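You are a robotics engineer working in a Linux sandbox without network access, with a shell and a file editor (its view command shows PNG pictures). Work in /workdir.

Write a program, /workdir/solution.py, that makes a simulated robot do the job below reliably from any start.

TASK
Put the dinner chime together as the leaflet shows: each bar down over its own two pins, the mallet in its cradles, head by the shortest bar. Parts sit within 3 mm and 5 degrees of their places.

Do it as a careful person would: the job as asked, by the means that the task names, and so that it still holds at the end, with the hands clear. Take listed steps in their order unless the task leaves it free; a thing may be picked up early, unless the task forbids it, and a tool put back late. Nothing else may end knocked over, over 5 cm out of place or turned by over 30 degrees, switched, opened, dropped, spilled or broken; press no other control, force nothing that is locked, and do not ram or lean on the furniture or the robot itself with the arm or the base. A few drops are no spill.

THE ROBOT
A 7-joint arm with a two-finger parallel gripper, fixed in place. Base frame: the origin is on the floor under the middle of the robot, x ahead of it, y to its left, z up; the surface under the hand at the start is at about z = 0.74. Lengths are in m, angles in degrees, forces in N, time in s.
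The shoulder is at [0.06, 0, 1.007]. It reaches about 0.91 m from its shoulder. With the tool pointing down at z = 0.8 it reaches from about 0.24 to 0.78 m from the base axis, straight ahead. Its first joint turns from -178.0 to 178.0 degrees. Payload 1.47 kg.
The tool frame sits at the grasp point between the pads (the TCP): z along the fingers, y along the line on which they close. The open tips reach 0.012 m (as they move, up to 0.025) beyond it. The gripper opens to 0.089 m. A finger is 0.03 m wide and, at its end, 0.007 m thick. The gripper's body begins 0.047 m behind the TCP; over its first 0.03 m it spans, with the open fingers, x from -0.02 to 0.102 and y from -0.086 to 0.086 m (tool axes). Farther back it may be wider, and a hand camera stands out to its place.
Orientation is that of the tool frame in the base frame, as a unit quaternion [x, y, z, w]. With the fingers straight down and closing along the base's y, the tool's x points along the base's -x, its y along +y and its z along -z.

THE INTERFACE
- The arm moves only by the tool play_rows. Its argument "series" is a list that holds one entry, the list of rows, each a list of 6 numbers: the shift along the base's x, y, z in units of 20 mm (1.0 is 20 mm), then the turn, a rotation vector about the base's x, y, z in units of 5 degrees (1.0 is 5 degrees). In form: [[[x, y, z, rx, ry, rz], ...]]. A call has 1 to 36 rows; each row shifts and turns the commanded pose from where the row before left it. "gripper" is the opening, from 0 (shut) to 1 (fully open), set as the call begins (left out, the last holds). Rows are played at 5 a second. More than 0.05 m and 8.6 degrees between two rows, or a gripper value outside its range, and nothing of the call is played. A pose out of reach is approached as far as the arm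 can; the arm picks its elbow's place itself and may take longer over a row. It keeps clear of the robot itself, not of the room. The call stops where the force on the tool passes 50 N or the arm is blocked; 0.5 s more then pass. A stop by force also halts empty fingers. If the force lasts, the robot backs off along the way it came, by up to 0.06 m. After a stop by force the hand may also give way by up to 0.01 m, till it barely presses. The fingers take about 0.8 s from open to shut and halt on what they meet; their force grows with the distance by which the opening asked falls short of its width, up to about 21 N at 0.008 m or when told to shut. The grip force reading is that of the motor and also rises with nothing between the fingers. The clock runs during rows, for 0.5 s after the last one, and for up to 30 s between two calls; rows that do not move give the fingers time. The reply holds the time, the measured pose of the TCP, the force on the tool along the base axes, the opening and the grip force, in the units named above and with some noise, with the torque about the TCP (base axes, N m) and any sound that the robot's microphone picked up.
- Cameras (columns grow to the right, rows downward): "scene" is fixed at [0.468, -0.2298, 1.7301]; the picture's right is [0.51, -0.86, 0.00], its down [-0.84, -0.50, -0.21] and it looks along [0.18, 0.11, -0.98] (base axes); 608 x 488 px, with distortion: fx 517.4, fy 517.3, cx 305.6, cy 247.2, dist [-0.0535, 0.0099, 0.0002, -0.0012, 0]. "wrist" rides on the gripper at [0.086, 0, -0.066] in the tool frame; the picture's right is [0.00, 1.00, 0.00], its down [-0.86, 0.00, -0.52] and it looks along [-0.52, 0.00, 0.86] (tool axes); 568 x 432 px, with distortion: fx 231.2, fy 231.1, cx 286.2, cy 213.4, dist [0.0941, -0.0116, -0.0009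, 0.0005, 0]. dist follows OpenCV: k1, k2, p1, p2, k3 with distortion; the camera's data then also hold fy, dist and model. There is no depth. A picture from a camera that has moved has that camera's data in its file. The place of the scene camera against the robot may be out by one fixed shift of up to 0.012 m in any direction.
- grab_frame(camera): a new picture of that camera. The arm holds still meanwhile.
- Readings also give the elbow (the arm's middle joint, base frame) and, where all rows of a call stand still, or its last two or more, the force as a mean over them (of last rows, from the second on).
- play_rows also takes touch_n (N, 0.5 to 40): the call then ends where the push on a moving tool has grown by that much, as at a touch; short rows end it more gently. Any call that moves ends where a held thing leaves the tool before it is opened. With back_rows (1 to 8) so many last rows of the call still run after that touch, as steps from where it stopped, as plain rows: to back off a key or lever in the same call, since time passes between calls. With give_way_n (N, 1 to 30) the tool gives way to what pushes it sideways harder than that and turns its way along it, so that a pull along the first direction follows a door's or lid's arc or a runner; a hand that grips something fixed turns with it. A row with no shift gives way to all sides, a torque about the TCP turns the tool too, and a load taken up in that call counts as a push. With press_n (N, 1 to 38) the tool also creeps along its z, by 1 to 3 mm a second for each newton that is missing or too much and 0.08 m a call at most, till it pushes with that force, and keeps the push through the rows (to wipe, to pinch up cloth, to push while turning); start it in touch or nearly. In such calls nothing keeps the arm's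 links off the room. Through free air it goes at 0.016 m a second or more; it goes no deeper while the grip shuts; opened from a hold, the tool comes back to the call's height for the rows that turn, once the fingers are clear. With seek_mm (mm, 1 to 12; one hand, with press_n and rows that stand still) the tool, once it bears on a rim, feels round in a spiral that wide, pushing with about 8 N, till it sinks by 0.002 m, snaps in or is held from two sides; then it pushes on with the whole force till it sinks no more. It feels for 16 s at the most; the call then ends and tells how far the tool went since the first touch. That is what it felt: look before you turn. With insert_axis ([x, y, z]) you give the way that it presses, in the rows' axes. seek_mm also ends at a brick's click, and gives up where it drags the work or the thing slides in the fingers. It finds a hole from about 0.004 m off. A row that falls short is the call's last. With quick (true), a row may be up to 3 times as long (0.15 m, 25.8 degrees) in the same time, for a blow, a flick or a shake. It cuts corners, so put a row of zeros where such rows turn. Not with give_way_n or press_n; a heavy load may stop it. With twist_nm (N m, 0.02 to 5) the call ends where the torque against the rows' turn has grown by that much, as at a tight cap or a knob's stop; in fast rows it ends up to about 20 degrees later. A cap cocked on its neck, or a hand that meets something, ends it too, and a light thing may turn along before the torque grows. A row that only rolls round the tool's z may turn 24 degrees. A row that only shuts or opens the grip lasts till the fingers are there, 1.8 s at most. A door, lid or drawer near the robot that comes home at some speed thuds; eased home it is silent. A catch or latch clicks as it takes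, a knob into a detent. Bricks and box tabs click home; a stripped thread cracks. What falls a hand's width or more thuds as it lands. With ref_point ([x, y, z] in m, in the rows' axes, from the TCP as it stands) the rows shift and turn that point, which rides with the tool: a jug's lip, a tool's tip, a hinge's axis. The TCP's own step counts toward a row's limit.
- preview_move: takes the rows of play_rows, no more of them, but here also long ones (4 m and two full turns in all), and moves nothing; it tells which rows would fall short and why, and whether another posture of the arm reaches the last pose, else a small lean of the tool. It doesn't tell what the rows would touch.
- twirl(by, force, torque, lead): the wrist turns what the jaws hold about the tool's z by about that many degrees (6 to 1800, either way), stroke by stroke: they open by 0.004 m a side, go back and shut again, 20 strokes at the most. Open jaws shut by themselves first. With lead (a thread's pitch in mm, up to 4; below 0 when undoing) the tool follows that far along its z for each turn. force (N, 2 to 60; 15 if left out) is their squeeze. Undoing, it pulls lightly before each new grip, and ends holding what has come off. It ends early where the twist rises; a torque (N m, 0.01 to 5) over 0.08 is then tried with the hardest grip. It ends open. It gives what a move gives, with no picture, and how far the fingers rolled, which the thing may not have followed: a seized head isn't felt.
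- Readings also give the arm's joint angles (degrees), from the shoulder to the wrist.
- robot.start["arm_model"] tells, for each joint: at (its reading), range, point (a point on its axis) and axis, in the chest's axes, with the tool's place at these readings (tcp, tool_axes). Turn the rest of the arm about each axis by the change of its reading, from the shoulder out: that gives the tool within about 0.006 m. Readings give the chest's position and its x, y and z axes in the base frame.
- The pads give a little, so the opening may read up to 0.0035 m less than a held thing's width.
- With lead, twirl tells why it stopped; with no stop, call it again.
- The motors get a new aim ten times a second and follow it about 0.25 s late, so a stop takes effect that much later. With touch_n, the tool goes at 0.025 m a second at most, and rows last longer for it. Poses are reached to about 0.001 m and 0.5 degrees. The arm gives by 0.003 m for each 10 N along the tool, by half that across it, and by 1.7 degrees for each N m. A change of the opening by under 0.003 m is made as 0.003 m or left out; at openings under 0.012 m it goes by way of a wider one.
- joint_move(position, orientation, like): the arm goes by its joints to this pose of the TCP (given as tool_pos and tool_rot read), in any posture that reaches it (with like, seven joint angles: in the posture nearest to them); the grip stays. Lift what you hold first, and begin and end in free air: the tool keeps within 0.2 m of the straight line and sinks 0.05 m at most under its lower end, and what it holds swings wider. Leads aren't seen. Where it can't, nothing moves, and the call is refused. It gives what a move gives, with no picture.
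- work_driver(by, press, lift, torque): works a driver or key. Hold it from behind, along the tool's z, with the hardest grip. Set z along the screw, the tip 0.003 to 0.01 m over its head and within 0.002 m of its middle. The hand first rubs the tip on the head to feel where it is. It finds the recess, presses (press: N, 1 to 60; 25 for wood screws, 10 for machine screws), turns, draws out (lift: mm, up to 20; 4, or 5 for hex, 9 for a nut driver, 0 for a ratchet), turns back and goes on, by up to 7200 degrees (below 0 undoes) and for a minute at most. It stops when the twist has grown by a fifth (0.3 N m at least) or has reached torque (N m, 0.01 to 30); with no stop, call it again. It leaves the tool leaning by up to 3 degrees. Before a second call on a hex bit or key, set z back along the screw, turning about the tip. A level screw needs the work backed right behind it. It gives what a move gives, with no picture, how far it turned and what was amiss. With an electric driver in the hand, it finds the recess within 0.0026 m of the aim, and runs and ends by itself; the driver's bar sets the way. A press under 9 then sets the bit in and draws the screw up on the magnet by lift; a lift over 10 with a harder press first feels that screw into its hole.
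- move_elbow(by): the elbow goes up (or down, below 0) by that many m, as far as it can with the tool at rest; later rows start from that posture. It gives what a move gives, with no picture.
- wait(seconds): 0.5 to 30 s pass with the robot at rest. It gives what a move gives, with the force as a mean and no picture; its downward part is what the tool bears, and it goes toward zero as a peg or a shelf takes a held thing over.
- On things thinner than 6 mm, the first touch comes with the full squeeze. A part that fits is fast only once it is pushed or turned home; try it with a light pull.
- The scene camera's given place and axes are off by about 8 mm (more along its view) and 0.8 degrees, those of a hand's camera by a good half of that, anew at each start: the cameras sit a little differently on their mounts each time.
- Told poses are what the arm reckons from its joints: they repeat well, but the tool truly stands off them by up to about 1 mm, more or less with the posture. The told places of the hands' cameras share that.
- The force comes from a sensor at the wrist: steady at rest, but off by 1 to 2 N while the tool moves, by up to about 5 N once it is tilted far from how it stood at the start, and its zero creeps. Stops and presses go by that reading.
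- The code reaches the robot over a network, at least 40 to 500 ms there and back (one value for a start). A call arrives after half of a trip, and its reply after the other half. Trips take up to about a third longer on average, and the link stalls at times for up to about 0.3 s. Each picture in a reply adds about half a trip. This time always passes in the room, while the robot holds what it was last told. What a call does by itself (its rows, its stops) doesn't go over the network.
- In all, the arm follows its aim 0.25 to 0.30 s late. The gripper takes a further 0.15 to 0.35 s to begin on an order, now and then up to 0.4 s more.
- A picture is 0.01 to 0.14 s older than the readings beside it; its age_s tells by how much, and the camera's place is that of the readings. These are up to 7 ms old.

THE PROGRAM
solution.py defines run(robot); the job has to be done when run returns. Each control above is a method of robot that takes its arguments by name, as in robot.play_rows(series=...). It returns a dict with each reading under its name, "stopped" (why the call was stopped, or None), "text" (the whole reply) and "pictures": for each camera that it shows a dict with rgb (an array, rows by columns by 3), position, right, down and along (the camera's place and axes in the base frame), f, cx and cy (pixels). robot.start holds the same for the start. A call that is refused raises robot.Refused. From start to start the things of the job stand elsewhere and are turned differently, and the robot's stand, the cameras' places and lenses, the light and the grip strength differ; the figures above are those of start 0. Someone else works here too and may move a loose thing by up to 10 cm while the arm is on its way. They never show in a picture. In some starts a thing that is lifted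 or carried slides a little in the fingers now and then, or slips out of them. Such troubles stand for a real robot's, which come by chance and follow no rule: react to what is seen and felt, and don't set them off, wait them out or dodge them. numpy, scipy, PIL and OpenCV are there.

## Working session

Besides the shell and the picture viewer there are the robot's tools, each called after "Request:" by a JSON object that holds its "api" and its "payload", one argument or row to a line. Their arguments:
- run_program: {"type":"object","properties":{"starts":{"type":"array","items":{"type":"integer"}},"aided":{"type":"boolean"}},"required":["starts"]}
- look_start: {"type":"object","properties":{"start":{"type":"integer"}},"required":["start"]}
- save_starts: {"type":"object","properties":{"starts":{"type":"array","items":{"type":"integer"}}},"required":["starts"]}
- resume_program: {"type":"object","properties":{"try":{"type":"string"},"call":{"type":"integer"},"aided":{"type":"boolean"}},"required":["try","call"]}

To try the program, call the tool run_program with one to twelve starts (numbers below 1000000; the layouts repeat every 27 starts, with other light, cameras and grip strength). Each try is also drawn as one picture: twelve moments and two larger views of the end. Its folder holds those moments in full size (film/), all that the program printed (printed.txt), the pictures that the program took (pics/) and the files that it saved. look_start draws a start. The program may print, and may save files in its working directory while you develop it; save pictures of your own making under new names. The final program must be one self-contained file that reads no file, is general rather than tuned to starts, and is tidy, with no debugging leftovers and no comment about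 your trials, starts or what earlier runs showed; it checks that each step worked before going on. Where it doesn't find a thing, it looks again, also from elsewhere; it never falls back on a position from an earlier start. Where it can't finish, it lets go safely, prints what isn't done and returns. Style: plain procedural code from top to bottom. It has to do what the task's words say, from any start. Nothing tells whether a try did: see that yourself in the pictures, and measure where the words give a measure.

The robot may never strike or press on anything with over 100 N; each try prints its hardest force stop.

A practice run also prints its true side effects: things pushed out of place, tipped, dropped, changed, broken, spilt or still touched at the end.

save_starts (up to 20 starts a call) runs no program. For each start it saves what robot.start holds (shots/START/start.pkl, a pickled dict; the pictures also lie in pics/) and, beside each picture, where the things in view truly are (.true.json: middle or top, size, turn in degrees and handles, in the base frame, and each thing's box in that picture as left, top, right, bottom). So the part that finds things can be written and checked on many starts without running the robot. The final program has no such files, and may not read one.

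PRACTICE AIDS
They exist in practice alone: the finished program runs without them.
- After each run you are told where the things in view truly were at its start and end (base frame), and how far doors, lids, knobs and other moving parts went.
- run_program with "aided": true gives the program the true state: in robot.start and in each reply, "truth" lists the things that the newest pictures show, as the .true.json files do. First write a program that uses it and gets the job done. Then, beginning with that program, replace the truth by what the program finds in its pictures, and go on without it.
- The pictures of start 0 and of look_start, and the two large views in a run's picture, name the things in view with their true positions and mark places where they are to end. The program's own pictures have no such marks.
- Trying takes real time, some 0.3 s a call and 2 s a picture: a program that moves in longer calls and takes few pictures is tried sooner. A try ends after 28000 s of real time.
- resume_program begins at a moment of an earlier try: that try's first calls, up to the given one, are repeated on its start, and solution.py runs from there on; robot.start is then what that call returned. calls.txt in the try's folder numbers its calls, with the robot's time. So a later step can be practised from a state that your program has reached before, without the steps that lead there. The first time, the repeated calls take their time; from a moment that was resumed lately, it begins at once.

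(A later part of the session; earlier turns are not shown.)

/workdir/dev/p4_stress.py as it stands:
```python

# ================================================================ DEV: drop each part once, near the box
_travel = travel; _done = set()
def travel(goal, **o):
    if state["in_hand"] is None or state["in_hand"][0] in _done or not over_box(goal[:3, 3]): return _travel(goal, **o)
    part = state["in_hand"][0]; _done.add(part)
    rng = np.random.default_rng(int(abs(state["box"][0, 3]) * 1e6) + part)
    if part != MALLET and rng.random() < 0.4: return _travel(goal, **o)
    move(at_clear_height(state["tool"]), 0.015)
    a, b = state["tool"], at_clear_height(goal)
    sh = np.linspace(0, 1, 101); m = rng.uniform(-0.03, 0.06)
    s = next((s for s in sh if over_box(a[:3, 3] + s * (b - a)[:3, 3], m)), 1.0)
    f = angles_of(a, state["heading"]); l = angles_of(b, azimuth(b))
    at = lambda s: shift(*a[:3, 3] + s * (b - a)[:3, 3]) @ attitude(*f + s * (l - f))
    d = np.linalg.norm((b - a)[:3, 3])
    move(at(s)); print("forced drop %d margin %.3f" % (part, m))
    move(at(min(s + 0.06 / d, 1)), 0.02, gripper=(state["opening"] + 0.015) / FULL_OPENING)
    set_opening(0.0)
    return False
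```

```bash
cd /workdir && cat dev/build.sh && wc -l dev/p1_vision.py dev/p2_motion.py dev/p3_log.py && cat dev/p1_vision.py
```

```text
#!/bin/bash
cd /workdir
case "$1" in
final) cat dev/p1_vision.py dev/p2_motion.py > solution.py;;
stress) cat dev/p1_vision.py dev/p2_motion.py dev/p3_log.py dev/p4_stress.py > solution.py;;
*) cat dev/p1_vision.py dev/p2_motion.py dev/p3_log.py > solution.py;;
esac
python3 -m py_compile solution.py && wc -l solution.py; rm -rf __pycache__
  535 dev/p1_vision.py
  607 dev/p2_motion.py
   61 dev/p3_log.py
 1203 total
"""Put the dinner chime together: four bars over their pins, longest first, then the mallet in its cradles.

Poses are 4 x 4 matrices in the base frame. A bar's and the mallet's frame sits at its middle, x along it (toward
the mallet's head) and z up. The box's frame sits under its middle, x toward the shortest bar, y away from the cradles.
"""
import functools
import itertools

import cv2
import numpy as np
from scipy.ndimage import gaussian_filter1d
from scipy.spatial.transform import Rotation

# The parts, in metres.
NAMES = ["longest bar", "long bar", "short bar", "shortest bar", "mallet"]
LENGTHS = [0.170, 0.152, 0.135, 0.120, 0.190]
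MALLET = 4
BAR_WIDTH, BAR_THICK, HOLE_RADIUS, HOLE_SHARE = 0.032, 0.009, 0.0027, 0.276
HEAD_X, HEAD_RADIUS, SHAFT_RADIUS, TAIL_RADIUS = 0.0805, 0.0145, 0.0052, 0.0035
BOX_X, BOX_Y, BOX_TOP, BOX_RIM, FELT_TOP, PIN_TOP = 0.1044, 0.1144, 0.044, 0.0423, 0.050, 0.065
FELT_X, FELT_Y, DISC_RADIUS = 0.017, 0.006, 0.012
SLOTS_X, SLOTS_Y = [-0.069, -0.023, 0.023, 0.069], 0.020
CRADLES_X, CRADLES_Y, CRADLE_TOP, CRADLED_X, CRADLED_Z = [-0.055, 0.050], -0.092, 0.067, -0.0004, 0.060
STRIPS_X, REST_CRADLES_X = 0.040, 0.048

# Heights of the mallet's head and tail: at rest on the table or in cradles, and leaning on something.
MALLET_AT_REST = [(0.014, 0.005), (0.023, 0.023), (CRADLED_Z, CRADLED_Z)]
MALLET_LEANING = [(0.014, 0.105), (0.014, 0.09), (0.014, 0.075), (0.014, 0.06), (0.014, 0.042), (0.014, 0.025),
                  (0.025, 0.075), (0.025, 0.018), (0.025, 0.005), (0.058, 0.05), (0.058, 0.005), (0.073, 0.064)]

# Slope and roll with which a bar may lie after a fall, the likeliest first.
BAR_LEANS = sorted(itertools.product((0, 12, -12, 24, -24), (0, 20, -20, 40, -40)),
                   key=lambda lean: 2 * abs(lean[0]) + abs(lean[1]))

# The arm and the hand.
SHOULDER = np.array([0.06, 0.0, 1.007])
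WRIST_BACK, WRIST_ASIDE, MOST_STRETCH, LEAST_STRETCH, MOST_TWIST = 0.2468, 0.076, 0.646, 0.25, 160
FULL_OPENING, LEAST_HELD, FINGER_HALF = 0.0887, 0.005, 0.015
FINGER_SHAPE = [(0, 0.007), (0.012, 0.008), (0.024, 0.009), (0.035, 0.011), (0.044, 0.020), (0.060, 0.034)]
HAND_BODY = [[x, y, z] for x, z in ((-0.02, -0.047), (0.04, -0.047), (0.102, -0.047), (-0.045, -0.08))
             for y in np.linspace(-0.086, 0.086, 9)]
USUAL_PITCH, CLEAR_HEIGHT, HOVER = 25, 0.085, 0.020

# Colour mixes that fall off across an edge, from inside to outside; ANY takes every change of colour.
ANY, DARK_WOOD, RED, NOT_RED = (0, 0, 0), (0.5, -1, 0), (1, -1, 0), (-1, 1, 0)

state = {}


# ---------------------------------------------------------------- geometry

def shift(x=0.0, y=0.0, z=0.0):
    pose = np.eye(4)
    pose[:3, 3] = x, y, z
    return pose


def turn(axis, degrees):
    pose = np.eye(4)
    pose[:3, :3] = Rotation.from_euler(axis, degrees, degrees=True).as_matrix()
    return pose


def twist(six):
    """The pose for a shift and a rotation vector."""
    pose = shift(*six[:3])
    pose[:3, :3] = cv2.Rodrigues(np.array(six[3:], float))[0]
    return pose


def carry(pose, points):
    return np.asarray(points, float) @ pose[:3, :3].T + pose[:3, 3]


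def unit(vectors):
    return vectors / (np.linalg.norm(vectors, axis=-1, keepdims=True) + 1e-12)


def wrap(degrees):
    return (degrees + 180) % 360 - 180


def bearing(vector):
    return np.degrees(np.arctan2(vector[1], vector[0]))


def pose_along(middle, direction):
    """A pose with x along the direction and y level."""
    slope = np.degrees(np.arcsin(unit(direction)[2]))
    return shift(*middle) @ turn("z", bearing(direction)) @ turn("y", -slope)


def seat(box, part):
    """Where a part belongs."""
    if part == MALLET:
        return box @ shift(CRADLED_X, CRADLES_Y, CRADLED_Z)
    return box @ shift(SLOTS_X[part], SLOTS_Y, FELT_TOP + BAR_THICK / 2) @ turn("z", 90)


def half_height(part, pose):
    """How far a part's cross-section reaches above and below its middle line."""
    return SHAFT_RADIUS if part == MALLET else np.abs(pose[2, 1:3]) @ [BAR_WIDTH, BAR_THICK] / 2


def on_table(part, pose):
    return pose[2, 3] - half_height(part, pose) < state["table"] + 0.008


def is_canted(part, pose):
    """Whether a bar has one long edge raised."""
    return part != MALLET and abs(pose[2, 1]) > 0.2


def over_box(point, margin=0.0):
    if state["box"] is None:
        return False
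    x, y, _ = carry(np.linalg.inv(state["box"]), point)
    return bool(abs(x) < BOX_X + margin and abs(y) < BOX_Y + margin)


def tip_length(opening):
    """How far the finger tips reach beyond the TCP; they swing on links 55 mm long."""
    return np.sqrt(0.055 ** 2 - (opening / 2 - 0.0089) ** 2) - 0.030


def finger_points(opening, side):
    """The corners of one finger in the tool frame."""
    return np.array([[x, side * (opening / 2 + out), tip_length(opening) - back]
                     for back, thick in FINGER_SHAPE for x in (-FINGER_HALF, 0, FINGER_HALF) for out in (0, thick)])


# ---------------------------------------------------------------- pictures

def make_view(picture, opening=None):
    """A picture with its camera. Given the opening, it is the wrist's: the hand is masked, the mount corrected."""
    left, _, right = np.linalg.svd(np.array([picture["right"], picture["down"], picture["along"]], float).T)
    told = shift(*picture["position"])
    told[:3, :3] = left @ right
    view = {"rgb": np.asarray(picture["rgb"], np.float32), "told": told, "camera": told, "wrist": opening is not None,
            "lens": (picture["f"], picture.get("fy", picture["f"]), picture["cx"], picture["cy"]),
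            "dist": picture.get("dist", np.zeros(5)), "exact": opening is not None and state["box"] is not None}
    view["clear"] = np.zeros(view["rgb"].shape[:2], np.uint8)
    view["clear"][4:-4, 4:-4] = 1
    if view["wrist"]:
        view["camera"] = told @ state["mount_error"]
        mounted = state["mount"] @ state["mount_error"]
        body = [[x, y, -0.047] for x in (0.0, 0.035) for y in (-0.07, 0, 0.07)] + [[0.03, 0, -0.062]]
        parts = [body]
        for side in (-1, 1):
            finger = finger_points(opening, side)
            link = [[x, side * y, -0.06] for x in (-0.018, 0.018) for y in (0.035, 0.08)]
            parts += [finger[:24], finger[18:], np.vstack([finger[30:], link])]
        if opening < 3 * SHAFT_RADIUS:
            parts.append(np.vstack([finger_points(opening, side)[:24] for side in (-1, 1)]))
        for points in parts:
            outline = project(view, np.array(points), mounted).round().astype(np.int32)
            cv2.fillConvexPoly(view["clear"], cv2.convexHull(outline), 0)
    return view


def project(view, points, camera=None):
    camera = view["camera"] if camera is None else camera
    local = (points - camera[:3, 3]) @ camera[:3, :3]
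    depth = np.maximum(local[..., 2], 1e-3)
    x, y = np.clip(local[..., 0] / depth, -1.6, 1.6), np.clip(local[..., 1] / depth, -1.6, 1.6)
    k1, k2, p1, p2, k3 = view["dist"]
    fx, fy, cx, cy = view["lens"]
    r2 = x * x + y * y
    gain = 1 + r2 * (k1 + r2 * (k2 + r2 * k3))
    return np.stack([fx * (x * gain + 2 * p1 * x * y + p2 * (r2 + 2 * x * x)) + cx,
                     fy * (y * gain + p1 * (r2 + 2 * y * y) + 2 * p2 * x * y) + cy], -1)


def sample(image, pixels, mode=cv2.INTER_LINEAR):
    pixels = pixels.astype(np.float32)
    return cv2.remap(image, pixels[..., 0], pixels[..., 1], mode)


def in_sight(view, pixels):
    return sample(view["clear"], pixels[None], cv2.INTER_NEAREST)[0] > 0


def at_height(view, point, z):
    """The point on the same line of sight at another height."""
    eye = view["camera"][:3, 3]
    return eye + (point - eye) * (z - eye[2]) / (point[2] - eye[2])


def plan_view(view, z, cell):
    """The work area as from straight above, on the plane at z: its colours, what is in sight, and its points."""
    eye = view["camera"][:3, 3]
    span = 2.0 * (eye[2] - z)
    xs = np.arange(max(0.15, eye[0] - span), min(0.98, eye[0] + span), cell)
    ys = np.arange(max(-0.85, eye[1] - span), min(0.45, eye[1] + span), cell)
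    points = np.stack(np.broadcast_arrays(xs[None, :], ys[:, None], z), -1).astype(np.float32)
    pixels = project(view, points)
    return sample(view["rgb"], pixels), sample(view["clear"], pixels, cv2.INTER_NEAREST) > 0, points


def peaks(score, least, apart, most):
    """Rows and columns of the highest local maxima; a flat top counts once."""
    tops, found = np.argwhere((score >= cv2.dilate(score, np.ones((apart, apart)))) & (score > least)), []
    for top in sorted(map(tuple, tops), key=lambda place: -score[place]):
        if len(found) < most and all(np.abs(np.subtract(top, other)).max() > apart / 2 for other in found):
            found.append(top)
    return found


# ---------------------------------------------------------------- fitting outlines to pictures
# An outline is a table with one row for each point: place, tangent, outward normal, colour mix, least contrast.

def edge_row(place, tangent, outward, mix, least):
    return np.concatenate([place, tangent, outward, mix, [least]])


def block_edges(eye, middle, half, top, foot, counts, mix, least):
    """The silhouette of an upright block; without a foot, its sides that face the eye are left out."""
    rows = []
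    for axis, side in itertools.product((0, 1), (-1, 1)):
        outward, tangent = np.eye(3)[axis] * side, np.eye(3)[1 - axis]
        centre = np.array([middle[0], middle[1], top]) + outward * half[axis]
        if (eye - centre) @ outward > 0:
            if foot is None:
                continue
            centre[2] = foot
        for along in np.linspace(-1, 1, counts[axis]) * (half[1 - axis] - 0.004):
            rows.append(edge_row(centre + along * tangent, tangent, outward, mix, least))
    return rows


def ring_edges(centre, radius, count, mix, least, first=(1, 0, 0), second=(0, 1, 0)):
    rows = []
    for angle in np.arange(count) * 2 * np.pi / count:
        outward = np.cos(angle) * np.array(first) + np.sin(angle) * np.array(second)
        tangent = np.cos(angle) * np.array(second) - np.sin(angle) * np.array(first)
        rows.append(edge_row(centre + radius * outward, tangent, outward, mix, least))
    return rows


def box_outline(eye, covered=()):
    """The box's rim, sound holes and felts, less what the bars listed in covered hide."""
    rows = block_edges(eye, (0, 0), (BOX_X, BOX_Y), BOX_RIM, 0.0, (24, 24), DARK_WOOD, 4)
    for bar, x in enumerate(SLOTS_X):
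        if bar not in covered:
            rows += ring_edges(np.array([x, SLOTS_Y, BOX_TOP]), DISC_RADIUS, 8, NOT_RED, 2)
            for side in (-1, 1):
                middle = (x, SLOTS_Y + side * HOLE_SHARE * LENGTHS[bar])
                rows += block_edges(eye, middle, (FELT_X, FELT_Y), FELT_TOP, None, (2, 6), RED, 7)
    rows = np.array(rows)
    for bar in set(covered) - {MALLET}:
        places = rows[:, :3]
        x, y, _ = (places + (eye - places) * (FELT_TOP + BAR_THICK / 2 - places[:, 2:]) / (eye[2] - places[:, 2:])).T
        rows = rows[(abs(x - SLOTS_X[bar]) > BAR_WIDTH / 2 + 0.007) | (abs(y - SLOTS_Y) > LENGTHS[bar] / 2 + 0.007)]
    return rows


def bar_outline(eye, bar):
    half = (LENGTHS[bar] / 2, BAR_WIDTH / 2)
    rows = block_edges(eye, (0, 0), half, BAR_THICK / 2, -BAR_THICK / 2, (7, 18), ANY, 6)
    for side in (-1, 1):
        rows += ring_edges(np.array([side * HOLE_SHARE * LENGTHS[bar], 0, BAR_THICK / 2]), HOLE_RADIUS, 6, ANY, 6)
    return np.array(rows)


def mallet_outline(eye):
    axis, head = np.array([1.0, 0, 0]), np.array([HEAD_X, 0, 0])
    sight, distance = unit(head - eye), np.linalg.norm(head - eye)
    across = unit(np.cross(sight, axis))
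    radius = HEAD_RADIUS / np.sqrt(1 - min(HEAD_RADIUS / distance, 0.5) ** 2)
    rows = ring_edges(head, radius, 28, RED, 5, np.cross(across, sight), across)
    rows = [row for row in rows if row[6] > -0.8]
    for x, side in itertools.product(np.linspace(-0.088, 0.060, 16), (-1, 1)):
        rows.append(edge_row(axis * x + side * SHAFT_RADIUS * across, axis, side * across, ANY, 4))
    tail = -axis * LENGTHS[MALLET] / 2
    rim = tail + TAIL_RADIUS * unit(eye * [0, 1, 1]) * np.sign(eye[0] - tail[0])
    rows += [edge_row(rim + aside * across, across, -axis, ANY, 8) for aside in np.linspace(-0.0015, 0.0015, 8)]
    return np.array(rows)


def part_outline(part):
    return mallet_outline if part == MALLET else lambda eye: bar_outline(eye, part)


def trace(view, pose, outline_of, reach):
    """Look for the edge within reach pixels of each point of an outline."""
    outline = outline_of(carry(np.linalg.inv(pose), view["camera"][:3, 3]))
    outline = outline[in_sight(view, project(view, carry(pose, outline[:, :3])))]
    if len(outline) < 12:
        return None
    places, mixes = outline[:, :3], outline[:, 9:12]
    pixels, ahead, outside = (project(view, carry(pose, places + 1e-4 * step))
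                              for step in (0, outline[:, 3:6], outline[:, 6:9]))
    along = unit(ahead - pixels)
    across = along[:, ::-1] * [1, -1]
    across *= np.sign(np.sum((outside - pixels) * across, 1))[:, None]
    steps = np.arange(-reach - 2, reach + 2.01, 0.25)
    line = pixels[:, None] + across[:, None] * steps[:, None]
    profile = sum(sample(view["rgb"], line + aside * along[:, None], cv2.INTER_CUBIC) for aside in (-1, 0, 1)) / 3
    fall = -4 * gaussian_filter1d(profile, 3, axis=1, order=1)
    contrast = np.where(mixes.any(1)[:, None], np.einsum("nsc,nc->ns", fall, mixes), np.linalg.norm(fall, axis=2))
    before, here, after = contrast[:, 7:-9], contrast[:, 8:-8], contrast[:, 9:-7]
    merit = here * (here >= before) * (here >= after) * np.exp(-0.5 * (steps[8:-8] / reach) ** 2)
    best = np.arange(len(outline)), merit.argmax(1)
    bend = np.minimum(before[best] - 2 * here[best] + after[best], -1e-6)
    offset = steps[8:-8][best[1]] + np.clip(0.125 * (before[best] - after[best]) / bend, -0.25, 0.25)
    found = (merit[best] > 0) & (here[best] > outline[:, 12])
    return {"view": view, "places": places, "across": across, "pixels": pixels + across * offset[:, None],
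            "found": found, "lengthwise": np.abs(outline[:, 3]) > 0.999}


def misses(edges, pose, camera=None):
    """How many pixels the outline at this pose lies off the traced edges; a constant where none was found."""
    pixels = project(edges["view"], carry(pose, edges["places"]), camera)
    return np.where(edges["found"], np.sum((pixels - edges["pixels"]) * edges["across"], 1), 9.0)


def agreement(edges, miss):
    """The share of an outline that lies on edges; its ends count as much as its sides."""
    close, sides = np.abs(miss) < 0.8, edges["lengthwise"]
    return (close[sides].sum() / max(sides.sum(), 10) + close[~sides].sum() / max((~sides).sum(), 4)) / 2


def settle(misses_at, values, spreads, tolerance):
    """Robust least squares for values that are expected within spreads of zero."""
    for _ in range(4):
        miss = misses_at(values)
        slopes = np.array([misses_at(values + 1e-6 * step) - miss for step in np.eye(len(values))]).T / 1e-6
        weighted = slopes.T / (1 + (miss / tolerance) ** 2) / tolerance ** 2
        values = values - np.linalg.solve(weighted @ slopes + np.diag(spreads ** -2.0),
                                          weighted @ miss + values / spreads ** 2)
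    return values


def fit(view, start, outline_of, spreads, reaches):
    """Move a pose until its outline lies on the picture's edges. Gives the pose and the share that does."""
    values = np.zeros(6)
    for reach in reaches:
        edges = trace(view, start @ twist(values), outline_of, reach)
        if edges is None:
            return start, 0.0
        values = settle(lambda six: misses(edges, start @ twist(six)), values, np.array(spreads), reach / 4)
    pose = start @ twist(values)
    return pose, agreement(edges, misses(edges, pose))


def best_of(fits):
    return max(fits, key=lambda result: result[1], default=(None, 0.0))


def levelled(box):
    return shift(box[0, 3], box[1, 3], state["table"]) @ turn("z", bearing(box[:3, 0]))


def fit_box(view, start, covered, reaches):
    """Fit the box standing on the table; for a camera whose place is not well known, it may float and lean."""
    height, lean = (0.0005, 0.001) if view["exact"] else (0.015, 0.012)
    spreads = [0.02, 0.02, height, lean, lean, 0.2]
    return fit(view, levelled(start), lambda eye: box_outline(eye, covered), spreads, reaches)


def measure_mount(views, boxes):
    """From the box as found in views from several sides: the wrist camera's mounting error, and the box's pose."""
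    def all_misses(values):
        box, wobbles = levelled(boxes[-1]) @ twist(values[6:12]), values[12:].reshape(-1, 6)
        return [misses(edges, box, edges["view"]["told"] @ twist(values[:6]) @ twist(wobble))
                for edges, wobble in zip(traced, wobbles)]

    traced = [trace(view, box, box_outline, 2) for view, box in zip(views, boxes)]
    spreads = np.array([0.008] * 3 + [0.010] * 3 + [0.02, 0.02, 0.001, 1e-4, 1e-4, 0.2]
                       + ([0.0004] * 3 + [0.0005] * 3) * len(views))
    values = np.zeros(len(spreads))
    for tolerance in (10, 3, 1, 0.5):
        values = settle(lambda trial: np.concatenate(all_misses(trial)), values, spreads, tolerance)
    if min(map(agreement, traced, all_misses(values))) < 0.55 or np.abs(values / spreads).max() > 5:
        return None
    return twist(values[:6]), levelled(boxes[-1]) @ twist(values[6:12])


# ---------------------------------------------------------------- finding things anywhere in a picture

def redness(rgb):
    return (rgb[..., 0] - 2 * rgb[..., 1] + rgb[..., 2]) / (rgb.sum(-1) + 40)


def find_box(view):
    """Match the pattern of dark wood, red felts and seated bars, then fit the best matches.

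    With its felts hidden the box looks much the same from all sides, so only turns near the known one are tried.
    """
    cell, covered = 0.003, state["seated"]
    rgb, clear, points = plan_view(view, state["table"] + FELT_TOP, cell)
    offsets = np.arange(-56, 57) * cell
    if min(rgb.shape[:2]) <= len(offsets):
        return None
    red, green = rgb[..., 0], rgb[..., 1]
    felt = np.clip((redness(rgb) - 0.2) / 0.1, 0, 1) * clear
    wood = np.clip((red / (green + 2) - 1.2) / 0.3, 0, 1) * np.clip((75 - green) / 30, 0, 1) * clear
    maps = cv2.copyMakeBorder(np.dstack([wood, felt]).astype(np.float32), 56, 56, 56, 56, cv2.BORDER_CONSTANT)
    x, y = np.meshgrid(offsets, offsets)
    pattern = np.zeros(x.shape + (2,), np.float32)
    pattern[(abs(x) < BOX_X + 0.02) & (abs(y) < BOX_Y + 0.02)] = -1, 0
    pattern[(abs(x) < BOX_X) & (abs(y) < BOX_Y)] = 1, -0.5
    for bar, slot in enumerate(SLOTS_X):
        in_line, along = abs(x - slot) < FELT_X, abs(y - SLOTS_Y)
        if bar in covered:
            pattern[in_line & (along < LENGTHS[bar] / 2)] = -1, 0
        else:
            pattern[in_line & (abs(along - HOLE_SHARE * LENGTHS[bar]) < FELT_Y)] = 0, 5
    guesses = []
    for yaw in range(0, 360, 4) if state["box"] is None else bearing(state["box"][:3, 0]) + np.arange(-44, 45, 4):
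        turned = cv2.warpAffine(pattern, cv2.getRotationMatrix2D((56, 56), -yaw, 1), x.shape)
        _, score, _, (column, row) = cv2.minMaxLoc(cv2.matchTemplate(maps, turned, cv2.TM_CCORR))
        guesses.append((score, yaw, points[row, column]))
    reaches = (20, 12, 6, 4, 3, 2) if view["wrist"] and not view["exact"] else (6, 4, 3, 2)
    tried, fits = [], []
    for _, yaw, point in sorted(guesses, key=lambda guess: -guess[0]):
        if len(tried) < 4 and all(abs(wrap(yaw - other)) > 30 for other in tried):
            tried.append(yaw)
            fits.append(fit_box(view, shift(*point) @ turn("z", yaw), covered, reaches))
    pose, share = best_of(fits)
    return pose if share > 0.5 else None


def find_holes(view, z):
    """Small dark spots with brass all round them."""
    rgb, clear, points = plan_view(view, z, 0.001)
    smooth = cv2.GaussianBlur(rgb, (0, 0), 1.2)
    light = (smooth[..., 0] + smooth[..., 1]) / 2
    ring = np.zeros((17, 17), np.uint8)
    cv2.circle(ring, (8, 8), 7, 1)
    around = cv2.filter2D(smooth, -1, ring / ring.sum())
    brassy = (around[..., 0] > 0.98 * around[..., 1]) & (around[..., 1] > 0.6 * around[..., 0])
    brassy &= (around[..., 2] < 0.75 * around[..., 0]) | (around[..., 0] > 230)
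    score = (cv2.erode(light, ring) - light) / (around[..., 0] + 25) * (brassy & clear)
    return [points[peak].astype(float) for peak in peaks(score.astype(np.float32), 0.08, 9, 30)]


def find_bars(view):
    """Try every pair of holes as every bar, flat first and then leaning. Gives the pose of each bar that is found.

    A bar looks much like a longer one farther away, so of the fits on one line of sight only the best counts.
    """
    table, eye = state["table"], view["camera"][:3, 3]
    tilt, doubt = 0.15 if view["wrist"] else 0.005, 0.004 + 0.035 * (eye[2] - table)
    results = []
    for holes in itertools.combinations(find_holes(view, table + 0.02), 2):
        ceiling = table + (0.08 if over_box(at_height(view, np.mean(holes, 0), table + PIN_TOP), 0.06) else 0.03)
        fits = []
        for (slope, roll), bar in itertools.product(BAR_LEANS if view["exact"] else [(0, 0)], range(MALLET)):
            if bar == 0 and best_of(fits)[1] > 0.85:
                break
            start = bar_through(eye, holes, bar, slope) @ turn("x", roll) @ shift(z=-BAR_THICK / 2)
            lowest = start[2, 3] - half_height(bar, start) - abs(start[2, 0]) * LENGTHS[bar] / 2
            if table - doubt < lowest < ceiling + doubt and looks_like_brass(view, start, bar):
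                spreads = [0.01, 0.01, 0.02, tilt if roll else tilt / 3, tilt, 0.05]
                pose, share = fit(view, start, part_outline(bar), spreads, (4, 3, 2, 2))
                if pose[2, 3] - half_height(bar, pose) > table - (0.004 if view["exact"] else doubt):
                    fits.append((pose, share - 0.05 * bool(slope or roll), bar))
        results += [result for result in [best_of(fits)] if result[1] > 0.6]
    found = {bar: seat(state["box"], bar) for bar in state["seated"] - {MALLET}}
    for pose, _, bar in sorted(results, key=lambda result: -result[1]):
        gaps = [np.linalg.norm(at_height(view, pose[:3, 3], other[2, 3]) - other[:3, 3]) for other in found.values()]
        if min(gaps, default=1) > 0.010:
            found.setdefault(bar, pose)
    return found


def bar_through(eye, holes, bar, slope):
    """The top face of a bar with this slope whose holes lie on the lines of sight through two points."""
    first, second = ((hole - eye) / (eye - hole)[2] for hole in holes)
    level, rise = 2 * HOLE_SHARE * LENGTHS[bar] * turn("z", slope)[:2, 0]
    depth = (level + rise / 2 * (first + second) @ unit(second - first)) / np.linalg.norm(second - first)
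    first, second = eye + first * (depth + rise / 2), eye + second * (depth - rise / 2)
    return pose_along((first + second) / 2, second - first)


def looks_like_brass(view, pose, bar):
    """Whether the top of a bar at this pose would show yellow or a highlight from end to end."""
    places = [[x * LENGTHS[bar], y, BAR_THICK / 2] for x in np.linspace(-0.45, 0.45, 13) for y in (-0.009, 0.009)]
    pixels = project(view, carry(pose, places))
    red, green, blue = sample(view["rgb"], pixels[None])[0][in_sight(view, pixels)].T
    brassy = (red > 0.98 * green) & (green > 0.55 * red) & ((blue < 0.75 * red) | (red > 230))
    return len(red) > 15 and brassy.mean() > 0.85


def find_mallet(view):
    """A round red head, with a pale shaft running from it. It is taken to lean only if that fits clearly better."""
    table, cell = state["table"], 0.001
    rgb, clear, points = plan_view(view, table + HEAD_RADIUS, cell)
    red = (np.clip((redness(rgb) - 0.12) / 0.1, 0, 1) * clear).astype(np.float32)
    radii = np.hypot(*np.mgrid[-30:31, -30:31]) * cell
    inner, outer = radii < 0.011, (radii > 0.022) & (radii < 0.028)
    score = cv2.filter2D(red, -1, inner / inner.sum() - outer / outer.sum())
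    results = []
    for peak in peaks(score, 0.6, 31, 4):
        row, column = peak
        patch = np.s_[max(row - 22, 0):row + 23, max(column - 22, 0):column + 23]
        spot = np.average(points[patch].reshape(-1, 3), 0, red[patch].ravel() ** 2)
        on_box = over_box(at_height(view, spot, table + CRADLED_Z), 0.05)
        for head_z, tail_z in MALLET_AT_REST + MALLET_LEANING * view["exact"]:
            if head_z > BOX_TOP and not on_box:
                continue
            leaning = (head_z, tail_z) in MALLET_LEANING
            height, slope = (0.01, 0.05) if leaning else (0.001 if view["exact"] else 0.01, 0.006)
            spreads = [0.01, 0.01, height, 1e-4, slope, 0.05]
            aimed = aim_shaft(view, at_height(view, spot, table + head_z), tail_z - head_z)
            starts = [aimed @ shift(HEAD_X) @ turn("z", aside) @ shift(-HEAD_X) for aside in (0, -1.2, 1.2)]
            pose, share = best_of(fit(view, start, mallet_outline, spreads, (4, 3, 2, 2)) for start in starts)
            if share > 0.6 and not (leaning and carry(pose, [-LENGTHS[MALLET] / 2, 0, 0])[2] < table):
                results.append((pose, share - 0.08 * leaning))
    return best_of(results)[0]


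def aim_shaft(view, head, higher):
    """The mallet's pose with its head here and its tail this much higher, turned to where a shaft shows best."""
    angles, rise = np.radians(np.arange(0, 360, 0.75)), np.arcsin(higher / (HEAD_X + LENGTHS[MALLET] / 2))
    tails = np.stack([np.cos(angles) * np.cos(rise), np.sin(angles) * np.cos(rise), 0 * angles + np.sin(rise)], 1)
    sides = np.stack([-np.sin(angles), np.cos(angles), 0 * angles], 1)
    line = head + tails[:, None] * np.linspace(0.022, 0.165, 30)[:, None]
    pixels = [project(view, line + aside * sides[:, None]) for aside in (0, -0.008, 0.008)]
    middle, left, right = (sample(view["rgb"], place) for place in pixels)
    woody = (middle[..., 0] > middle[..., 1]) & (middle[..., 1] > 1.15 * middle[..., 2])
    ridge = np.minimum(np.linalg.norm(middle - left, axis=2), np.linalg.norm(middle - right, axis=2))
    score = np.sqrt(np.minimum(ridge, 60)) * woody * sample(view["clear"], pixels[0], cv2.INTER_NEAREST)
    tail = tails[gaussian_filter1d(score.mean(1), 1, mode="wrap").argmax()]
    return pose_along(head + HEAD_X * tail, -tail)


def find_parts(view):
    found, mallet = find_bars(view), find_mallet(view)
    if mallet is not None:
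        found[MALLET] = mallet
    return found
```

```bash
cd /workdir && cat dev/p2_motion.py | head -420
```

```text
# ---------------------------------------------------------------- moving the arm

def attitude(heading, pitch, roll=0.0):
    """Fingers down with the camera toward heading; pitch swings the tips that way, roll swings them to its left."""
    return turn("ZXY", [heading, roll, -pitch]) @ np.diag([1.0, -1, -1, 1])


def angles_of(tool, near):
    """Heading, pitch and roll of the tool, with the heading within half a turn of near."""
    heading, roll, dip = Rotation.from_matrix(tool[:3, :3] * [1, -1, -1]).as_euler("ZXY", degrees=True)
    return np.array([near + wrap(heading - near), -dip, roll])


def azimuth(pose):
    return bearing(pose[:3, 3] - SHOULDER)


def nearer_way(heading, pose):
    """The heading or its opposite, whichever turns the wrist less at this pose."""
    return azimuth(pose) + wrap(2 * (heading - azimuth(pose))) / 2


def stretch(tool):
    """How far the wrist is from the shoulder."""
    to_shoulder = SHOULDER - tool[:3, 3] + WRIST_BACK * tool[:3, 2]
    along = to_shoulder @ tool[:3, 2]
    return np.hypot(np.linalg.norm(to_shoulder - along * tool[:3, 2]) - WRIST_ASIDE, along)


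def within_reach(tool):
    """The pose drawn toward the robot until the arm reaches it."""
    inward = shift(*0.001 * unit((SHOULDER - tool[:3, 3]) * [1, 1, 0]))
    for _ in range(400):
        if stretch(tool) > MOST_STRETCH:
            tool = inward @ tool
    return tool


def strain(tool):
    """How awkward a pose is for the arm, with room to rise from it; infinite where it is out of reach."""
    spare = min(MOST_STRETCH - max(stretch(tool), stretch(shift(z=0.025) @ tool)), stretch(tool) - LEAST_STRETCH)
    wrist_turn = abs(wrap(bearing(tool[:3, 0]) - azimuth(tool)))
    if spare < 0.002 or wrist_turn > MOST_TWIST:
        return np.inf
    return max(0.012 - spare, 0) / 0.005 + (wrist_turn / 90) ** 3


def note_readings(reply):
    tool = shift(*reply["tool_pos"])
    tool[:3, :3] = Rotation.from_quat(reply["tool_rot"]).as_matrix()
    state.update(tool=tool, heading=angles_of(tool, state["heading"])[0], opening=reply["opening"],
                 joints=np.array(reply["joint angles"]))


def play(rows, **options):
    """Play rows, and tell whether they all ran as asked."""
    for first in range(0, len(rows), 36):
        try:
            reply = state["robot"].play_rows(series=[rows[first:first + 36]], **options)
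        except state["robot"].Refused as refusal:
            print("a move was refused:", refusal)
            return False
        note_readings(reply)
        if reply["stopped"] or "out of reach" in reply["text"]:
            return False
    return True


def move(goal, step=0.03, unwind=False, **options):
    """Go straight to a pose of the tool, or as near as the arm reaches, and tell whether it got there."""
    start = state["tool"]
    first = angles_of(start, state["heading"])
    last = angles_of(goal, azimuth(goal) if unwind else first[0])
    way = goal[:3, 3] - start[:3, 3]
    count = int(np.ceil(max(np.linalg.norm(way) / step, np.linalg.norm(last - first) / 6, 1)))
    poses = [start] + [within_reach(shift(*start[:3, 3] + share * way) @ attitude(*first + share * (last - first)))
                       for share in np.linspace(0, 1, count + 1)[1:]]
    rows = [[*(after[:3, 3] - before[:3, 3]) / 0.02,
             *Rotation.from_matrix(after[:3, :3] @ before[:3, :3].T).as_rotvec(degrees=True) / 5]
            for before, after in zip(poses, poses[1:])]
    state["heading"] = (first[0] + last[0]) / 2
    rows += [[0] * 6] * max(2, 6 - count)
    return play(np.array(rows).tolist(), **options) and np.linalg.norm((state["tool"] - poses[-1])[:3, 3]) < 0.005


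def feel_toward(goal, touch=4, **options):
    """Go gently to a pose, or until something is touched twice; one touch may be no more than a jolt."""
    return any(move(goal, 0.005, touch_n=touch, **options) for _ in range(2))


def rise(by):
    return move(shift(z=by) @ state["tool"], 0.012)


def set_opening(opening):
    return play([[0.0] * 6] * 3, gripper=min(opening / FULL_OPENING, 1.0))


def at_clear_height(tool):
    """The pose, raised if need be so that the fingers and what they hold pass over everything."""
    points = np.vstack([finger_points(width, side) for width in (0.0, FULL_OPENING) for side in (-1, 1)])
    if state["in_hand"] is not None:
        part, pose = state["in_hand"]
        radius = HEAD_RADIUS if part == MALLET else BAR_THICK / 2
        points = np.vstack([points, carry(pose, [[end * LENGTHS[part] / 2, 0, -radius] for end in (-1, 1)])])
    return shift(z=max(state["table"] + CLEAR_HEIGHT - carry(tool, points)[:, 2].min(), 0)) @ tool


def travel(goal, **options):
    """Go up to a clear height, then over to above the goal. Tells whether it got there."""
    raised = at_clear_height(state["tool"])
    if raised[2, 3] > state["tool"][2, 3] + 0.003 and not move(raised, 0.015):
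        return False
    return move(at_clear_height(goal), unwind=True, **options)


def is_above(goal):
    """Whether the tool stands nearly over a pose, and is turned nearly like it."""
    return np.linalg.norm((goal - state["tool"])[:2, 3]) < 0.012 and goal[:3, 0] @ state["tool"][:3, 0] > 0.98


def relax_arm():
    """If the arm has wound itself up, give it its natural posture back, high above the table."""
    place = shift(0.42, -0.15, state["table"] + 0.28)
    tool = place @ attitude(azimuth(place), 0)
    winding = state["joints"][::2] - [azimuth(state["tool"]), 0, 0, 0]
    if np.abs(winding).max() > 60 and travel(tool):
        try:
            note_readings(state["robot"].joint_move(
                position=tool[:3, 3].tolist(), orientation=Rotation.from_matrix(tool[:3, :3]).as_quat().tolist(),
                like=[float(azimuth(place)), 0, 0, 105, 0, 75, 0]))
        except state["robot"].Refused as refusal:
            print("the arm keeps its posture:", refusal)


def view_from_above(point, heading, height=0.12):
    """A wrist picture of a place, taken with the hand open and a little short of it."""
    place = shift(point[0], point[1], state["table"] + height) @ turn("z", heading)
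    travel(place @ shift(x=-0.03) @ attitude(0, USUAL_PITCH), gripper=1.0)
    return look()


def view_along(pose):
    """A wrist picture of a part, with the hand turned along it the nearer way."""
    height = np.clip(pose[2, 3] - state["table"] + 0.10, 0.12, 0.16)
    return view_from_above(pose[:3, 3], nearer_way(bearing(pose[:3, 0]), pose), height)


def look(camera="wrist"):
    picture = state["robot"].grab_frame(camera=camera)["pictures"][camera]
    return make_view(picture, state["opening"] if camera == "wrist" else None)


def stand_back():
    """Take the hand away from the work, out of the scene camera's way."""
    place = shift(0.26, 0.30, state["table"] + 0.25)
    return travel(place @ attitude(azimuth(place), 0), gripper=1.0)


# ---------------------------------------------------------------- looking for things

def search_views(around):
    """Pictures from one place after another, for as long as the caller wants more."""
    if around is not None:
        yield view_from_above(around[:3, 3], azimuth(around), 0.19)
    yield look("scene")
    for x, y in ((0.62, -0.40), (0.62, -0.15), (0.62, 0.10), (0.42, 0.05), (0.42, -0.20), (0.40, -0.45)):
        yield view_from_above((x, y), azimuth(shift(x, y)), 0.17)
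    stand_back()
    yield look("scene")


def calibrate():
    """Find the box, and from three views of it the error of the wrist camera's mount. Tells whether that worked."""
    for view in itertools.chain([state["first_view"]], search_views(None), search_views(None)):
        box, views, boxes = find_box(view), [], []
        for aside, height in ((-50, 0.12), (0, 0.15), (50, 0.12)):
            if box is not None:
                views.append(view_from_above(box[:3, 3], azimuth(box) + aside, height))
                box = find_box(views[-1])
                boxes.append(box)
        measured = None if box is None else measure_mount(views, boxes)
        if measured is not None:
            state.update(mount_error=measured[0], box=measured[1], table=measured[1][2, 3])
            for earlier in views:
                state["last_seen"].update(find_parts(dict(earlier, camera=earlier["told"] @ measured[0], exact=True)))
            return True
    return False


def past_load(view):
    """The view with a held mallet masked, as the side of its shaft looks like the box's rim."""
    clear = view["clear"].copy()
    if state["in_hand"] is not None and state["in_hand"][0] == MALLET:
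        corners = [[x, y, 0] for x in (-LENGTHS[MALLET] / 2, 0, HEAD_X) for y in (-0.007, 0.007)]
        cv2.fillConvexPoly(clear, cv2.convexHull(project(view, carry(held_pose(), corners)).astype(np.int32)), 0)
    return dict(view, clear=clear)


def update_box(view, hidden=range(MALLET)):
    """Measure the box anew in a wrist picture, not relying on the felts of hidden bars. Tells whether it was seen.

    A picture that shows little of the box can only confirm that it stands where it stood. A box that seems to have
    been moved has to have its bars on it.
    """
    view, covered = past_load(view), state["seated"] | set(hidden)
    fits = [fit_box(view, state["box"], covered, (3, 2, 2))]
    if fits[0][1] < 0.85:
        starts = [start for start in (state["box"], find_box(view)) if start is not None]
        fits += [fit_box(view, start @ shift(y=aside), covered, (6, 3, 2, 2))
                 for start in starts for aside in (0, -0.006, 0.006)]
    box, share = best_of(fits)
    if np.linalg.norm((box - state["box"])[:2, 3]) < 0.008:
        sure = share > 0.75
    else:
        bars = state["seated"] - {MALLET}
        sure = share > 0.6 and (not bars or any(refit(view, bar, seat(box, bar)) is not None for bar in bars))
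    if sure:
        state["box"] = box
    return sure or fits[0][1] > 0.4


def locate_box():
    """A wrist picture from above the box, wherever it now is."""
    guesses = itertools.chain([state["box"]], map(find_box, search_views(state["box"])))
    for guess in (guess for guess in guesses if guess is not None):
        view = view_from_above(guess[:3, 3], azimuth(guess), 0.14)
        if update_box(view):
            return view
    return None


def guesses_at(part):
    """Places where a part may be, the likeliest first."""
    last_seen = state["last_seen"].get(part)
    yield last_seen if last_seen is not None else find_parts(state["first_view"]).get(part)
    for view in search_views(last_seen):
        yield find_parts(view).get(part)


def locate(part):
    """Bring the camera above a part and measure it and its neighbours from there."""
    for guess in (guess for guess in guesses_at(part) if guess is not None):
        view = view_along(guess)
        if over_box(guess[:3, 3]):
            update_box(view)
        state["nearby"] = find_parts(view)
        state["last_seen"].update(state["nearby"])
        if part in state["nearby"]:
            return state["nearby"][part]
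    return None


def refit(view, part, pose):
    """The pose of a part that is expected within a few millimetres, or None if it is not there."""
    height, roll, tilt = (0.001, 1e-4, 0.015) if part == MALLET else (0.004, 0.01 + abs(pose[2, 1]) / 4, 0.05)
    pose, share = fit(view, pose, part_outline(part), [0.005, 0.005, height, roll, tilt, 0.05], (7, 4, 3, 2, 2))
    return pose if share > 0.62 else None


def measure_in_hand(view):
    """Measure how the part lies between the fingers; it may have slid or tipped. Tells whether it was seen."""
    part, expected = state["in_hand"]
    spreads, fits = [0.008, 0.002, 0.0003 if part == MALLET else 0.003, 1e-4, 0.1, 0.02], []
    for tip, slide in itertools.product((0, 10, -10, 22, -22, 35, -35), (0, 0.009, -0.009, 0.02, -0.02)):
        pivot = shift(z=0.018)
        start = state["tool"] @ pivot @ turn("y", tip) @ np.linalg.inv(pivot) @ expected @ shift(x=slide)
        pose, share = fit(view, start, part_outline(part), spreads, (8, 5, 3, 2, 2))
        fits.append((pose, share - 0.1 * bool(tip or slide)))
        if share > 0.82:
            break
    pose, share = best_of(fits)
    if share > 0.6:
        state["in_hand"] = part, np.linalg.inv(state["tool"]) @ pose
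        state["last_seen"][part] = pose
    return share > 0.6


def off_seat(part, pose):
    """How far a part is from its place: the worse of its two supported points, sideways and in height."""
    place = np.linalg.inv(seat(state["box"], part)) @ pose
    if part != MALLET and place[0, 0] < 0:
        place = place @ turn("z", 180)
    points = np.array([[side * HOLE_SHARE * LENGTHS[part], 0, 0] for side in (-1, 1)])
    errors = carry(place, points) - points
    return np.linalg.norm(errors[:, :2], axis=1).max(), np.abs(errors[:, 2]).max()


def is_seated(view, part):
    """Whether a part is seen in its place. The pins leave a bar no play, but the mallet may lie too far along."""
    pose = refit(view, part, seat(state["box"], part))
    if pose is None:
        return False
    sideways, height = off_seat(part, pose)
    return sideways < (0.0022 if part == MALLET else 0.004) and height < 0.006


def still_seated():
    """Look over the parts that were set in; one that is in doubt gets a look from straight above."""
    view = locate_box()
    if view is None:
        return set()
    return {part for part in state["seated"]
            if is_seated(view, part) or is_seated(view_along(seat(state["box"], part)), part)}


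# ---------------------------------------------------------------- planning grips

def width_of(part):
    return 2 * SHAFT_RADIUS if part == MALLET else BAR_WIDTH


def obstacles(part, others):
    """What the hand has to stay above, as the middle of a top face with half its length and width."""
    box = state["box"]
    blocks = [(shift(z=state["table"]), 9, 9), (box @ shift(z=BOX_TOP), BOX_X, BOX_Y)]
    blocks += [(box @ shift(x, CRADLES_Y, CRADLE_TOP), 0.006, 0.013) for x in CRADLES_X]
    for bar, side in itertools.product(range(MALLET), (-1, 1)):
        pin = box @ shift(SLOTS_X[bar], SLOTS_Y + side * HOLE_SHARE * LENGTHS[bar])
        blocks += [(pin @ shift(z=FELT_TOP), FELT_X, FELT_Y), (pin @ shift(z=PIN_TOP), 0.003, 0.003)]
    others = {**others, **{other: seat(box, other) for other in state["seated"]}}
    for other, pose in others.items():
        if other == MALLET != part:
            blocks += [(pose @ shift(z=SHAFT_RADIUS), LENGTHS[MALLET] / 2, SHAFT_RADIUS),
                       (pose @ shift(HEAD_X, 0, HEAD_RADIUS), HEAD_RADIUS, HEAD_RADIUS)]
        elif other != part:
            blocks.append((pose @ shift(z=BAR_THICK / 2), LENGTHS[other] / 2, BAR_WIDTH / 2))
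    return [(np.linalg.inv(pose), half_x, half_y) for pose, half_x, half_y in blocks]


def rest_under(part, pose):
    """The two supports of a part that lies on a rest, in the same form as the obstacles."""
    x, z, half = (REST_CRADLES_X, SHAFT_RADIUS, 0.011) if part == MALLET else (STRIPS_X, -BAR_THICK / 2, 0.06)
    return [(np.linalg.inv(pose @ shift(side * x, 0, z)), 0.008, half) for side in (-1, 1)]


@functools.lru_cache(maxsize=None)
def hand_points(*openings):
    """Points all over the hand in the tool frame, with the fingers at each of these openings."""
    return np.array([[x, side * (opening / 2 + out), tip_length(opening) - back]
                     for opening in openings for back, thick in [(0.006, 0.0075), (0.018, 0.0085)] + FINGER_SHAPE
                     for x in np.linspace(-FINGER_HALF, FINGER_HALF, 7) for out in (0, thick / 2, thick)
                     for side in (-1, 1)] + HAND_BODY)


def lift_needed(tool, openings, blocks, margin=0.001):
    """How much higher the hand would have to be to stay a millimetre above all the blocks, widened by a margin."""
    points, lift = carry(tool, hand_points(*openings)), 0.0
    for inverse, half_x, half_y in blocks:
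        x, y, z = carry(inverse, points).T
        lift = np.max(0.001 - z[(np.abs(x) < half_x + margin) & (np.abs(y) < half_y + margin)], initial=lift)
    return lift


def grip_on(part, offset, pitch, depth):
    """The tool in the frame of a part that points the hand's way, with the pads' lower corner depth below it."""
    corner = -np.copysign(FINGER_HALF, pitch)
    return (shift(offset + corner * (1 - abs(pitch) / 45), 0, -depth) @ attitude(0, pitch)
            @ shift(-corner, 0, -tip_length(width_of(part))))


def plan_placing(part, in_hand, target):
    """The best way to lay the held part on a target pose: its cost, and the part's spin that leaves it the same."""
    if part == MALLET:
        spins = [(abs(roll) / 8, turn("x", roll)) for roll in range(-35, 36, 5)]
    else:
        spins = [(0, np.eye(4)), (0, turn("z", 180))]
    tools = [target @ spin @ np.linalg.inv(in_hand) for _, spin in spins]
    blocks = obstacles(part, {})
    for cost, index in sorted((cost + strain(tools[index]), index) for index, (cost, _) in enumerate(spins)):
        if cost < np.inf:
            lift = lift_needed(tools[index], (width_of(part), width_of(part) + 0.008), blocks)
            if lift < (0.002 if part == MALLET else 0.005):
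                return cost + lift / 0.002, spins[index][1]
    return np.inf, None


def plan_grip(part, pose, variant):
    """The best grip that takes a part from this pose and also sets it in its place.

    Gives the tool's pose, the opening to come down with, and the part's pose in the hand.
    """
    blocks = obstacles(part, state["nearby"])
    if not on_table(part, pose) and not over_box(pose[:3, 3], 0.05):
        blocks += rest_under(part, pose)
    if part == MALLET:
        depth, slack, usual, offsets = 0.009, 0.005, -0.012, np.arange(-0.062, 0.055, 0.01)
        skews = [(abs(roll) / 5, turn("x", roll)) for roll in range(-30, 31, 10)]
    else:
        depth, slack, usual, offsets = 0.008, 0.006, 0.0, np.linspace(-1, 1, 17) * (LENGTHS[part] / 2 - 0.017)
        skews = [(abs(yaw) / 1.5, turn("z", yaw)) for yaw in range(-32, 33, 4)]
    if is_canted(part, pose):
        cant = np.degrees(np.arcsin(pose[2, 1]))
        skews = [(abs(roll) / 4, turn("x", roll) @ shift(z=-abs(roll) / 6000))
                 for roll in np.linspace(-cant, cant, 9)]
    usual += (0, 0.012, -0.012, 0, 0.03, -0.03)[variant]
    choices = sorted((abs(pitch - USUAL_PITCH) / 10 + abs(offset - usual) / 0.012 + skews[skew][0], pitch, offset, skew)
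                     for pitch in range(-10, 46, 5) for offset in offsets for skew in range(len(skews)))
    best = np.inf, None
    for (cost, pitch, offset, skew), way in itertools.product(choices, (1, -1)):
        if cost >= best[0]:
            break
        along, grip = shift(x=offset) @ turn("z", 90 - 90 * way), grip_on(part, 0, pitch, depth)
        tool = pose @ along @ skews[skew][1] @ grip
        cost += strain(tool)
        if cost >= best[0]:
            continue
        wide, narrow = width_of(part) + 0.04 * abs(skews[skew][1][1, 0]) + np.array([0.016, 0.008])
        lift = lift_needed(tool, (width_of(part), narrow), blocks)
        if lift > slack:
            continue
        cramped = sum(lift_needed(tool, (width_of(part), opening), blocks, 0.004) > lift + 0.001
                      for opening in (wide, narrow))
        in_hand = np.linalg.inv(along @ shift(z=lift) @ grip)
        cost += lift / 0.002 + 1.5 * cramped ** 2 + plan_placing(part, in_hand, seat(state["box"], part))[0]
        if cost < best[0]:
            best = cost, (shift(z=lift) @ tool, narrow if cramped else wide, in_hand)
    return best[1]
```

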